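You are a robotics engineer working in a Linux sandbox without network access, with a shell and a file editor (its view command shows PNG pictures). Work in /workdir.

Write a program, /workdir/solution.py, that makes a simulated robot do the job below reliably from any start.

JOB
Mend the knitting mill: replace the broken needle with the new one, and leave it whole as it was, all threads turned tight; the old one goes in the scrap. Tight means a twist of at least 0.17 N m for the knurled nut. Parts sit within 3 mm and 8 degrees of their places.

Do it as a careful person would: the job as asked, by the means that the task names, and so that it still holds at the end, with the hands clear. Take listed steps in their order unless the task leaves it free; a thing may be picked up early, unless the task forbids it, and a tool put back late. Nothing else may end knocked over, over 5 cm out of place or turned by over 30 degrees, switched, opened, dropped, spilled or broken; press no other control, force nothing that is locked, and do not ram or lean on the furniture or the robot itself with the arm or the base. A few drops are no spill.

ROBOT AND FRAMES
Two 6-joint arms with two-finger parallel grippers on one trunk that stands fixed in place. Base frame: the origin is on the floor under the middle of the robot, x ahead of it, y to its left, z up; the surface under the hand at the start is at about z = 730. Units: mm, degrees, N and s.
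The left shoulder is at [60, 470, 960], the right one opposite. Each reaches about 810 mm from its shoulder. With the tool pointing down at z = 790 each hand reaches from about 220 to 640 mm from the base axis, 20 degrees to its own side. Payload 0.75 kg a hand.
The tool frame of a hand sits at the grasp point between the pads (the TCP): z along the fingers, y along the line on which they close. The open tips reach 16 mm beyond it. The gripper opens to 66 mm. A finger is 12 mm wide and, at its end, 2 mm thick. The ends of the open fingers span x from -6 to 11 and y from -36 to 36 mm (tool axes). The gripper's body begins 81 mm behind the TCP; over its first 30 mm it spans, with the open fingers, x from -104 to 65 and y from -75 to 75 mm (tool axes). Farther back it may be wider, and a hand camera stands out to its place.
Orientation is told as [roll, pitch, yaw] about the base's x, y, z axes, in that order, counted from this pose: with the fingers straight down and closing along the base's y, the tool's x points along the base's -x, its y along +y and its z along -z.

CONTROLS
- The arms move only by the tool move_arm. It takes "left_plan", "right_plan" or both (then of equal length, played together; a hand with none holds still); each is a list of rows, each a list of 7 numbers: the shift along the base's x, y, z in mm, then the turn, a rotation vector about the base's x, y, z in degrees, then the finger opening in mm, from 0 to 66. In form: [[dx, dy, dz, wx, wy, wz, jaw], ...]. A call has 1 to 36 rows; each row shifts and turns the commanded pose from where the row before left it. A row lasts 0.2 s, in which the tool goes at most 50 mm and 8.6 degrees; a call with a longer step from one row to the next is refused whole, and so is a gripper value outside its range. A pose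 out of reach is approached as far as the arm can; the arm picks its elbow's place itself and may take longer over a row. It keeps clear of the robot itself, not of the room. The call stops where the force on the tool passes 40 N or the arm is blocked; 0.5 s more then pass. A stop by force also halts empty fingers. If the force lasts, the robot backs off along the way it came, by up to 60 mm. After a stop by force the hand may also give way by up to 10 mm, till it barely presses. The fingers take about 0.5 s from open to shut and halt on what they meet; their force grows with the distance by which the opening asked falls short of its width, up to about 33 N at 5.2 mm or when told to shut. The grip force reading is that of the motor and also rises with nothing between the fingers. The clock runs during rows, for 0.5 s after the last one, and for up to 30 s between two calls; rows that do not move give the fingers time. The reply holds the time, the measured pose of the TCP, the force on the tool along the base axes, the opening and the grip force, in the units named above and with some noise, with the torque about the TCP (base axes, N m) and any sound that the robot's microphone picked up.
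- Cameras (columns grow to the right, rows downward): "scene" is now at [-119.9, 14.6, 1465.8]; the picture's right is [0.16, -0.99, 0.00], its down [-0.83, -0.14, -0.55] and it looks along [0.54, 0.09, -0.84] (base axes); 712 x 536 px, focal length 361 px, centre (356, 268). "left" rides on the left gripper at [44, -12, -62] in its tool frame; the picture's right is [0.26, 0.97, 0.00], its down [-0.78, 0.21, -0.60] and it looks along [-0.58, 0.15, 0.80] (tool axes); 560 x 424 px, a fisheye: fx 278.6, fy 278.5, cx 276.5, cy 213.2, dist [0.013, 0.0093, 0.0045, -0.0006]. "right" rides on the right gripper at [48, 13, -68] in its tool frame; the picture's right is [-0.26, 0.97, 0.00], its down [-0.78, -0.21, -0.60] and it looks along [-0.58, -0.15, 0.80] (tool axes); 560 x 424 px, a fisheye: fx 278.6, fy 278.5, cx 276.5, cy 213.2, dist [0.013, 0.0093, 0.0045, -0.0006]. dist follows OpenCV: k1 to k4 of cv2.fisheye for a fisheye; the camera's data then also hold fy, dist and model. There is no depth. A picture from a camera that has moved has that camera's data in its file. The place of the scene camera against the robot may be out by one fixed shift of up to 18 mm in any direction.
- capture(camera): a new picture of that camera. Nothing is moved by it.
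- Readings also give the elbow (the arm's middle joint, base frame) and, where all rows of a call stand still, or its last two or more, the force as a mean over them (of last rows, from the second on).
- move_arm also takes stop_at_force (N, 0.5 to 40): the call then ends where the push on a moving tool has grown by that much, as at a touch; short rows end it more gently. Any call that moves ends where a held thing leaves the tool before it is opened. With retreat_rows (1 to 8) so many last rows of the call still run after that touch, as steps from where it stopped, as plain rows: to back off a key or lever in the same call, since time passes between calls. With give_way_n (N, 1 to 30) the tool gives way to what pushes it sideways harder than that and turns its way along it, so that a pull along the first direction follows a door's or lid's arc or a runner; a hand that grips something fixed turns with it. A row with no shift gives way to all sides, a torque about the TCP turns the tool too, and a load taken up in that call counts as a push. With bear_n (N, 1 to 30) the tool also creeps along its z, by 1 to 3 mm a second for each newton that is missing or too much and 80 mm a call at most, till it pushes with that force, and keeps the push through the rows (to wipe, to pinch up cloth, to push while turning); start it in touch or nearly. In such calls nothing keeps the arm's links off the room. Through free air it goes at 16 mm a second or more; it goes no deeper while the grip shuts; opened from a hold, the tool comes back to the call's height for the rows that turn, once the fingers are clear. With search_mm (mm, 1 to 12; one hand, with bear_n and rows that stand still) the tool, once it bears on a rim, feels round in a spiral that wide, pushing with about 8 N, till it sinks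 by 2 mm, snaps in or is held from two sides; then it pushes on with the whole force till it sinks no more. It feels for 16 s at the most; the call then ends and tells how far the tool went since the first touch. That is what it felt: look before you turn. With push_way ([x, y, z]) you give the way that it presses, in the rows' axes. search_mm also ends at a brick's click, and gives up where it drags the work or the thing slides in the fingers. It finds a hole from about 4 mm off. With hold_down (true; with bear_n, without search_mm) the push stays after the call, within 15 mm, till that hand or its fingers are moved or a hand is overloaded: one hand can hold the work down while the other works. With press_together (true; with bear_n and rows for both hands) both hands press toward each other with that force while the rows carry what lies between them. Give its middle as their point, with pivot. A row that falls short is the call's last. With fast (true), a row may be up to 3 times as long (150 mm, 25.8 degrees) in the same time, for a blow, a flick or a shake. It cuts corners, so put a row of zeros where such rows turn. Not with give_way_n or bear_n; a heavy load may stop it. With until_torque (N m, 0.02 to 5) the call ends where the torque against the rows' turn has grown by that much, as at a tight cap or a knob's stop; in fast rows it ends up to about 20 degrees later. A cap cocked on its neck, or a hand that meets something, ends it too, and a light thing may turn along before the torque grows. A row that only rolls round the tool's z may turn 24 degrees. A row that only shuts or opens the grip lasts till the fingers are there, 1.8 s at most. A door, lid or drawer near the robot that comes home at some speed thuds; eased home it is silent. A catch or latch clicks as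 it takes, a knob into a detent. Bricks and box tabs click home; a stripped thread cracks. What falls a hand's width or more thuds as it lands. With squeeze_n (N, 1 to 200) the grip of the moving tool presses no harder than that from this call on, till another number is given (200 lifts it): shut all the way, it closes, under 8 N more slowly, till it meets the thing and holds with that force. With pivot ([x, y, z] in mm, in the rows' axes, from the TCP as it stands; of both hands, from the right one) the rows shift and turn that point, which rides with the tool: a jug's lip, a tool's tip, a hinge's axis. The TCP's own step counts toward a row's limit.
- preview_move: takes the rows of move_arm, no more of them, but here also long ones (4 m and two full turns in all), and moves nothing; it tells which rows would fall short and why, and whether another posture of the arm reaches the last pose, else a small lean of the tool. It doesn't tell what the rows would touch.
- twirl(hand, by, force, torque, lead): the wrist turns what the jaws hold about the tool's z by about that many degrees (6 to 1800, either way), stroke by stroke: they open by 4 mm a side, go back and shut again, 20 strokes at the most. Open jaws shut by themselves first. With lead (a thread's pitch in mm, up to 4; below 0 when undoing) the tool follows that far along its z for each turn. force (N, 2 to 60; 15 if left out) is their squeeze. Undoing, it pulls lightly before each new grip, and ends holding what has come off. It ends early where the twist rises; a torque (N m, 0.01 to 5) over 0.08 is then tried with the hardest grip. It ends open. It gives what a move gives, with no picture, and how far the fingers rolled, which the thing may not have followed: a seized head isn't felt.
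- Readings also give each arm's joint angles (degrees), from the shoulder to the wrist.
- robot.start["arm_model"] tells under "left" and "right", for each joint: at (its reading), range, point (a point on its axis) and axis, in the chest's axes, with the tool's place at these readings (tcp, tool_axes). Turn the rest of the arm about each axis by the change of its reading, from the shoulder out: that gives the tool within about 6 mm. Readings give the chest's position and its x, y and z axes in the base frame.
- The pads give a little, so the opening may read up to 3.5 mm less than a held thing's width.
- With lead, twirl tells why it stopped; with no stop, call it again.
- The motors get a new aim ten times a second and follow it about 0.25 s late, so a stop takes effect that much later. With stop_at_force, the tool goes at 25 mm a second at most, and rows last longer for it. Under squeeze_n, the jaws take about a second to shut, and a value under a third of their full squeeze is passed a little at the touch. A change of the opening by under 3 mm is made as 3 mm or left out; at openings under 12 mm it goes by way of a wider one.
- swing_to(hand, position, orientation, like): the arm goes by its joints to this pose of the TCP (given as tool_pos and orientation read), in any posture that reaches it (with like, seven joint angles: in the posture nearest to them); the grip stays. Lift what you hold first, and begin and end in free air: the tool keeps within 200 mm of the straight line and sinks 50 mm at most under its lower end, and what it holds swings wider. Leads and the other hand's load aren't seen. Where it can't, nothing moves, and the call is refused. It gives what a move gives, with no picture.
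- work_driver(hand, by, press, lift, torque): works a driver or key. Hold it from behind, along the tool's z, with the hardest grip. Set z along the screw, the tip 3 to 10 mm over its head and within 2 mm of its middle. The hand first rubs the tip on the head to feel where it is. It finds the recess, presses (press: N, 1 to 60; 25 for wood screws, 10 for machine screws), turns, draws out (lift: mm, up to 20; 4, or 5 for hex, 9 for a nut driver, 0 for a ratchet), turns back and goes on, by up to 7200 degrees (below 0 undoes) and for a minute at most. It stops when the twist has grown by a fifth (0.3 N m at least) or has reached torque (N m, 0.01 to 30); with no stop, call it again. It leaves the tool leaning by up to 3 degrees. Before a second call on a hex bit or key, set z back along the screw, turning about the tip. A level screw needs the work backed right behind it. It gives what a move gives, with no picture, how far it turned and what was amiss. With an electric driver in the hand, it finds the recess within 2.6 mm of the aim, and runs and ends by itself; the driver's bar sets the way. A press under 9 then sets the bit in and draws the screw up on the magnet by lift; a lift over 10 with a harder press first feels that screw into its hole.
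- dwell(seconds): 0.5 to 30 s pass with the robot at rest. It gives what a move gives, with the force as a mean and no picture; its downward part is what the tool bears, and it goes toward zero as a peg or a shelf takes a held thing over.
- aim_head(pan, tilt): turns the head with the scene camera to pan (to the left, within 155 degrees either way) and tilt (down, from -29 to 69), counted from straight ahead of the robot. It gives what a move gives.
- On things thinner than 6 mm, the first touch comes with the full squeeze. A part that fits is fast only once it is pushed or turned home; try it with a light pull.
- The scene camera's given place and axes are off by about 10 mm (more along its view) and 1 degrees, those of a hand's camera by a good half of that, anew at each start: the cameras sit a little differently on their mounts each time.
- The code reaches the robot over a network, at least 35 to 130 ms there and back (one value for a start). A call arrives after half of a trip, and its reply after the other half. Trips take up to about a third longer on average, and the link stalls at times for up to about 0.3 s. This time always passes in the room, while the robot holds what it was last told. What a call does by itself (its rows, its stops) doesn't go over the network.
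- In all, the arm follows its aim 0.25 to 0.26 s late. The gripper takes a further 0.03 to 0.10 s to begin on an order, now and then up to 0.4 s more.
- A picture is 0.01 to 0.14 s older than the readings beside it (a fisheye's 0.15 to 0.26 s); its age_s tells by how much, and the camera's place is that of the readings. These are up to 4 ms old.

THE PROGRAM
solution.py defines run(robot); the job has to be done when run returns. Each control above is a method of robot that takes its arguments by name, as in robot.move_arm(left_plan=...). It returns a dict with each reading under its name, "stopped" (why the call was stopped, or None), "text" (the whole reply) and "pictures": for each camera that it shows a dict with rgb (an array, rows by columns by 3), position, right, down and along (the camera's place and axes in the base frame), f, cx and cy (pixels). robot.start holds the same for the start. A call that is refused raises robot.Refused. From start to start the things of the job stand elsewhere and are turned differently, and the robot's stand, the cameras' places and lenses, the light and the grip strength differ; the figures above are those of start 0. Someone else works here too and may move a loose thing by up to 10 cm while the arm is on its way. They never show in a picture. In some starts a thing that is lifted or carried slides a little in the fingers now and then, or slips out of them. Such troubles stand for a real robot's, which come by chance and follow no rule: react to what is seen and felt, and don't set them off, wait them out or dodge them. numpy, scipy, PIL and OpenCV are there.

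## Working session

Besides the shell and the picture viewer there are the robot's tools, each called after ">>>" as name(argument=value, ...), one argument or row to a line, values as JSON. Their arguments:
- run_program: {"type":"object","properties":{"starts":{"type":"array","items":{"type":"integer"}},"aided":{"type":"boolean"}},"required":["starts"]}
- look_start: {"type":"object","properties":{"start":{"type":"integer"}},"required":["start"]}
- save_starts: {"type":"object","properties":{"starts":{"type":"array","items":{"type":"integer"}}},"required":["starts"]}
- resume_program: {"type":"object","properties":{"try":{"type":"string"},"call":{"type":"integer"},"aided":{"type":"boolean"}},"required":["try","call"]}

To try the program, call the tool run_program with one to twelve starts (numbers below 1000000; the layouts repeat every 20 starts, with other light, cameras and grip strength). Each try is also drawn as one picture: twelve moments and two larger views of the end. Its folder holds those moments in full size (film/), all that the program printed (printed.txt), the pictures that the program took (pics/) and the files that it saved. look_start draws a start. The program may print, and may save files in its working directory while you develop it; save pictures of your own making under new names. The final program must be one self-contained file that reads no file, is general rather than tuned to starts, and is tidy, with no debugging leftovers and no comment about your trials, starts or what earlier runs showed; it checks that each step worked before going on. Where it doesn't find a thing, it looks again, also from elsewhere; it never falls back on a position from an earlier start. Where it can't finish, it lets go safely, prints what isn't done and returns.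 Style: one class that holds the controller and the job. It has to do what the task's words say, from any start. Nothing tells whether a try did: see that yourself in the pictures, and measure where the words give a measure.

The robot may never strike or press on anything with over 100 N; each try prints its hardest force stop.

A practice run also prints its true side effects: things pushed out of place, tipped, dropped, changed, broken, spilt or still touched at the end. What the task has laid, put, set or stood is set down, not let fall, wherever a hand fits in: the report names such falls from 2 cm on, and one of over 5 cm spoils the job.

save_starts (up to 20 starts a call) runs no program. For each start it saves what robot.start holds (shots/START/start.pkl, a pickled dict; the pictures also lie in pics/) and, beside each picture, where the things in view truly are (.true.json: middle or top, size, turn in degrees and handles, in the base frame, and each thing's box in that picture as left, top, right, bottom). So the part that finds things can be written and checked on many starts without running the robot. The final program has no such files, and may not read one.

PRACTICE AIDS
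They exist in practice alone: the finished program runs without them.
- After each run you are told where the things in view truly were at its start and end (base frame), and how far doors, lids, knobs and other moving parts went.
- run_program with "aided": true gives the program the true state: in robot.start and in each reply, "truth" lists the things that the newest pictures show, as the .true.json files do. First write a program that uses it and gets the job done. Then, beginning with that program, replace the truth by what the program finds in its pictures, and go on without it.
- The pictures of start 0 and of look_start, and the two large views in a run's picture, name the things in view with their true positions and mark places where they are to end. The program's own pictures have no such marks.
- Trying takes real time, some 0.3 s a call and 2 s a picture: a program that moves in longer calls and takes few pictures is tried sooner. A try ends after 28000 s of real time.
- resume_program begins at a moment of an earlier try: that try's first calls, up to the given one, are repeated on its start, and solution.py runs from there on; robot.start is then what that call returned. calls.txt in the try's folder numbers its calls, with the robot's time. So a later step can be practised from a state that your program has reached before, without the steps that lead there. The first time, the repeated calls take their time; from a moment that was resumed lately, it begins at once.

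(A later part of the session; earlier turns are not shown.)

View /workdir/tmp/b.png

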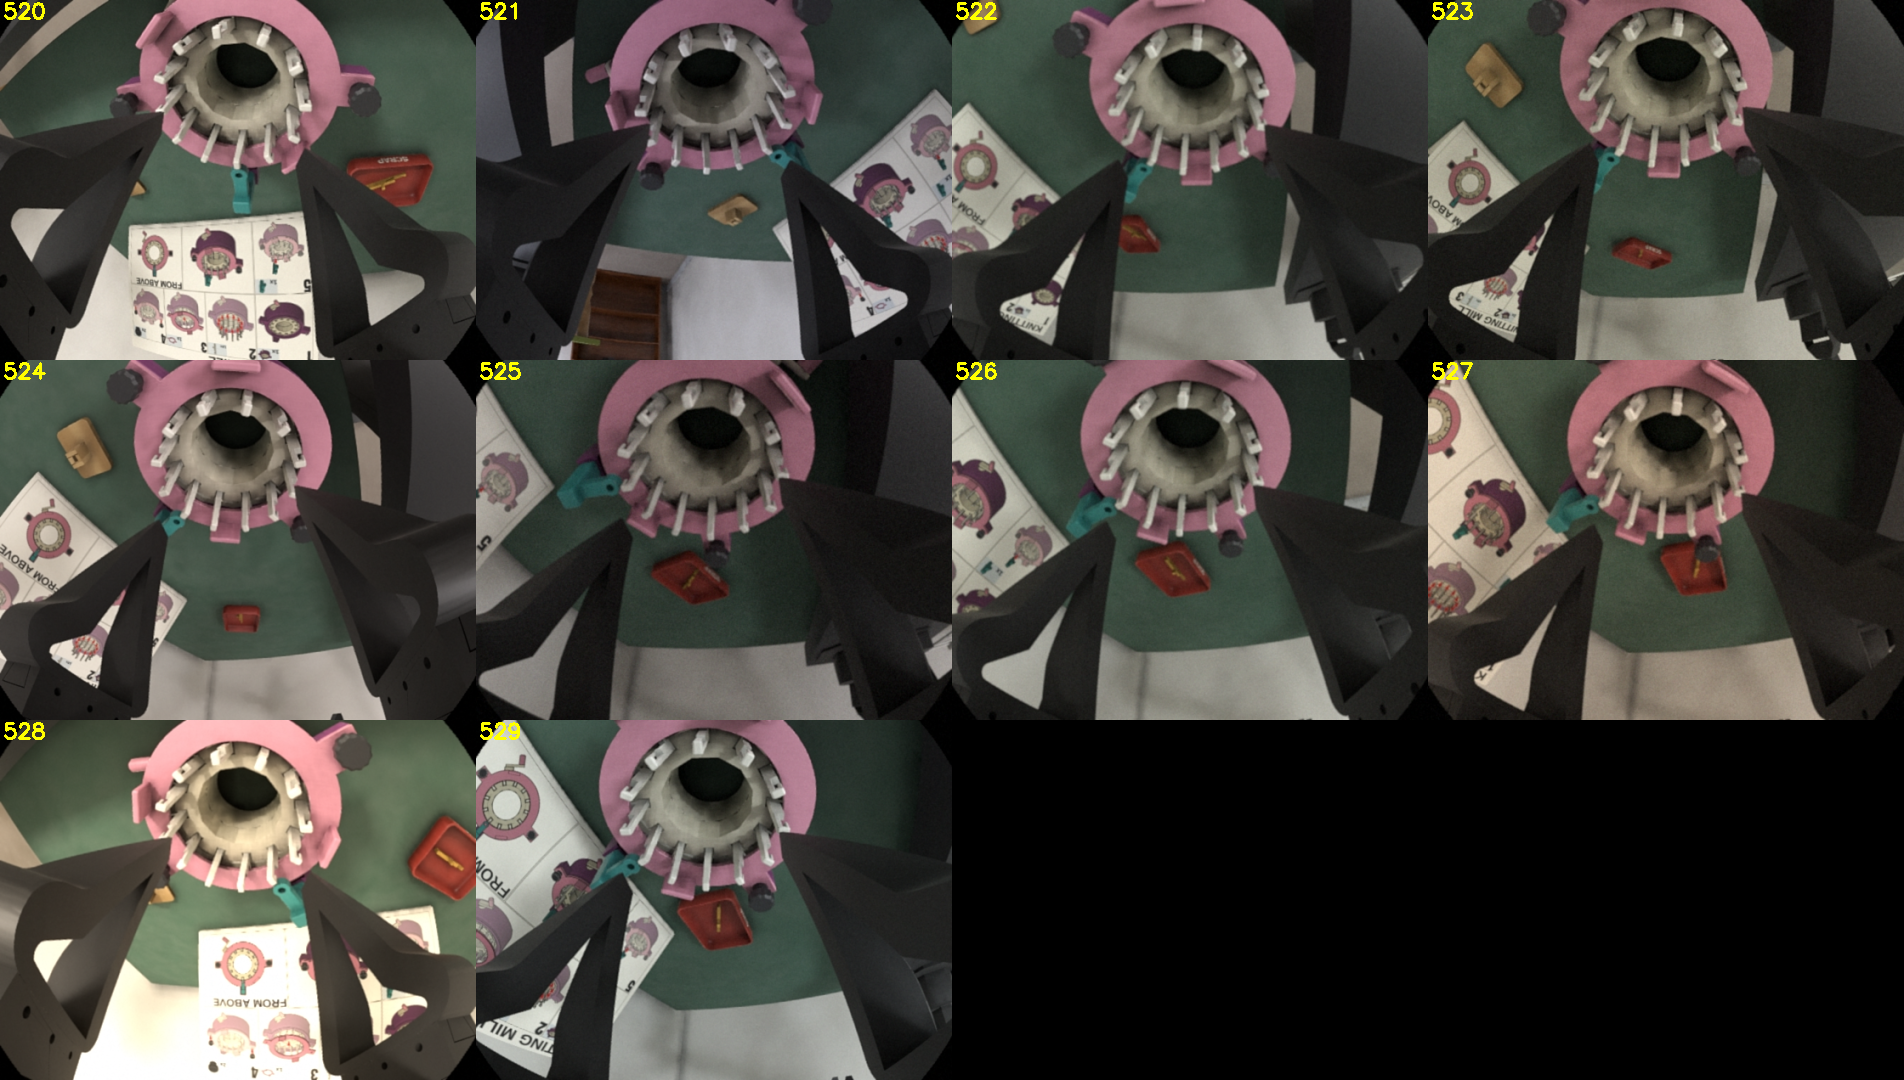

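View /workdir/tmp/c.png

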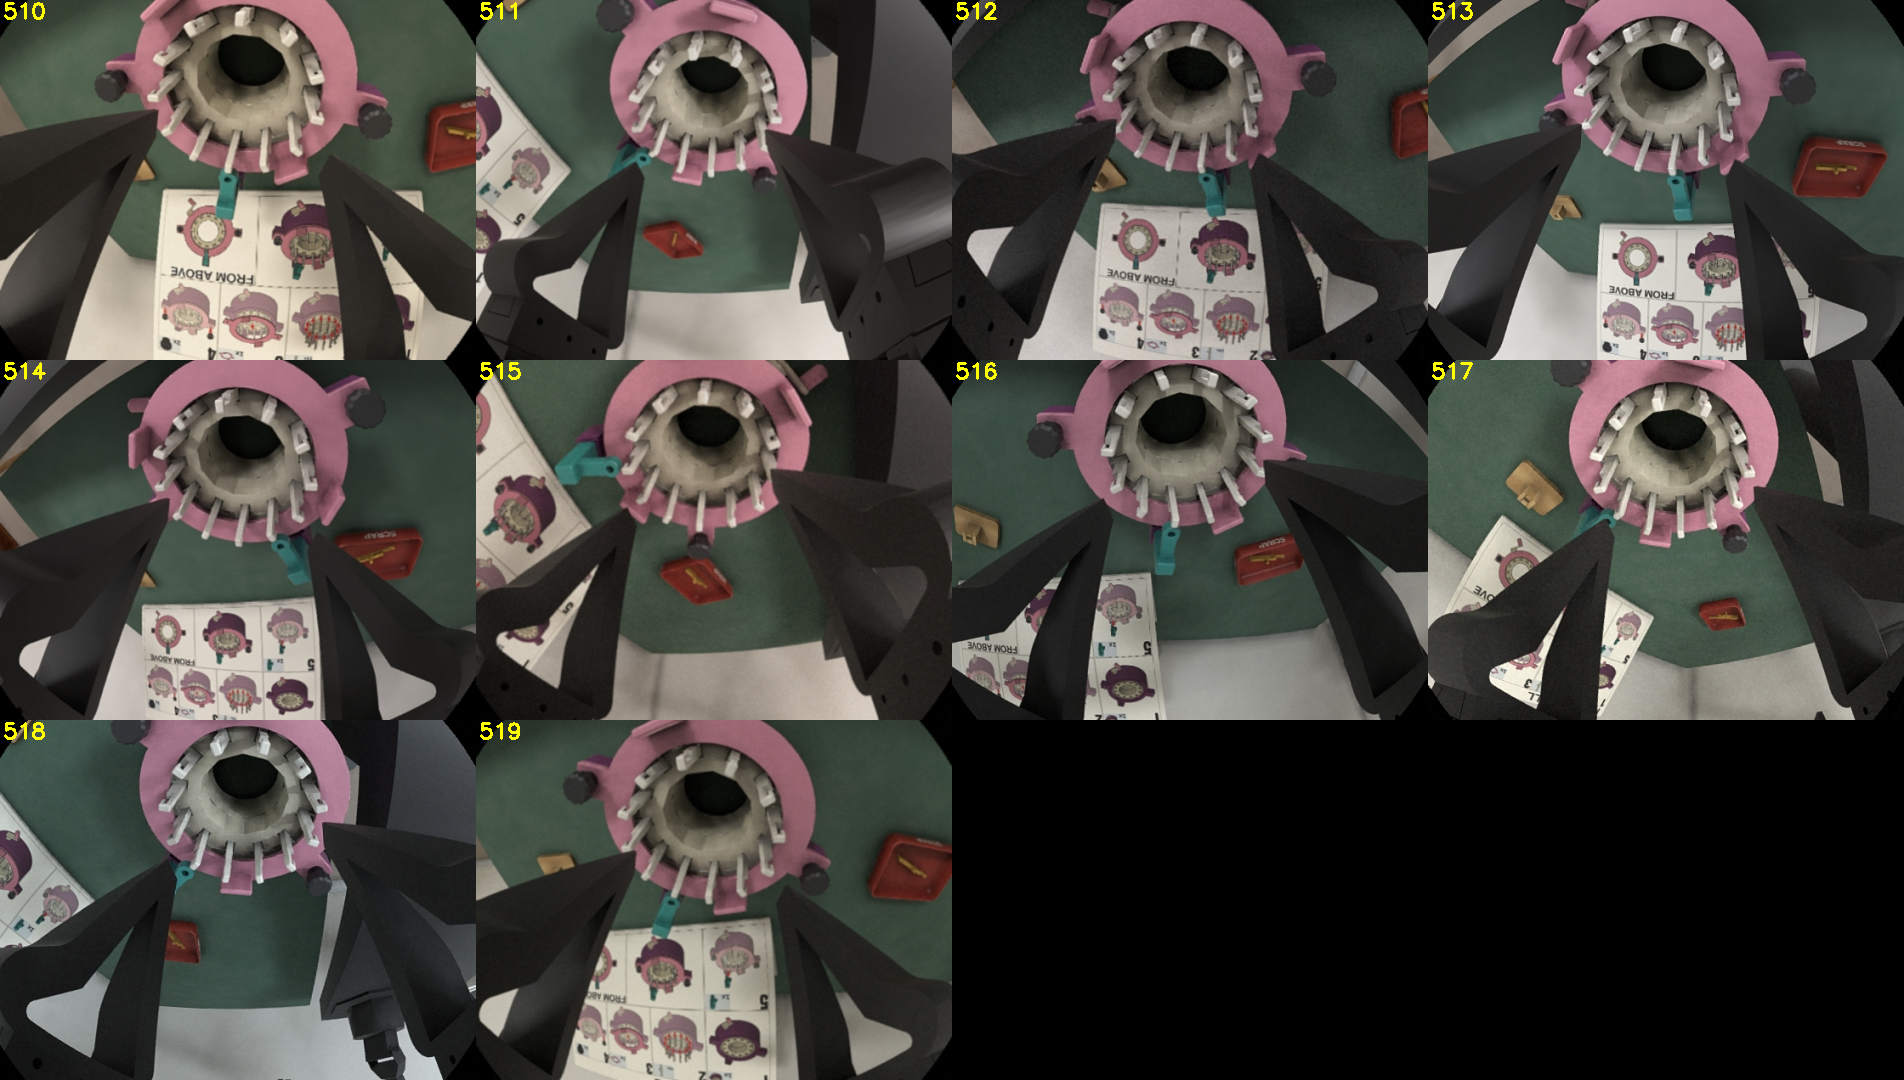

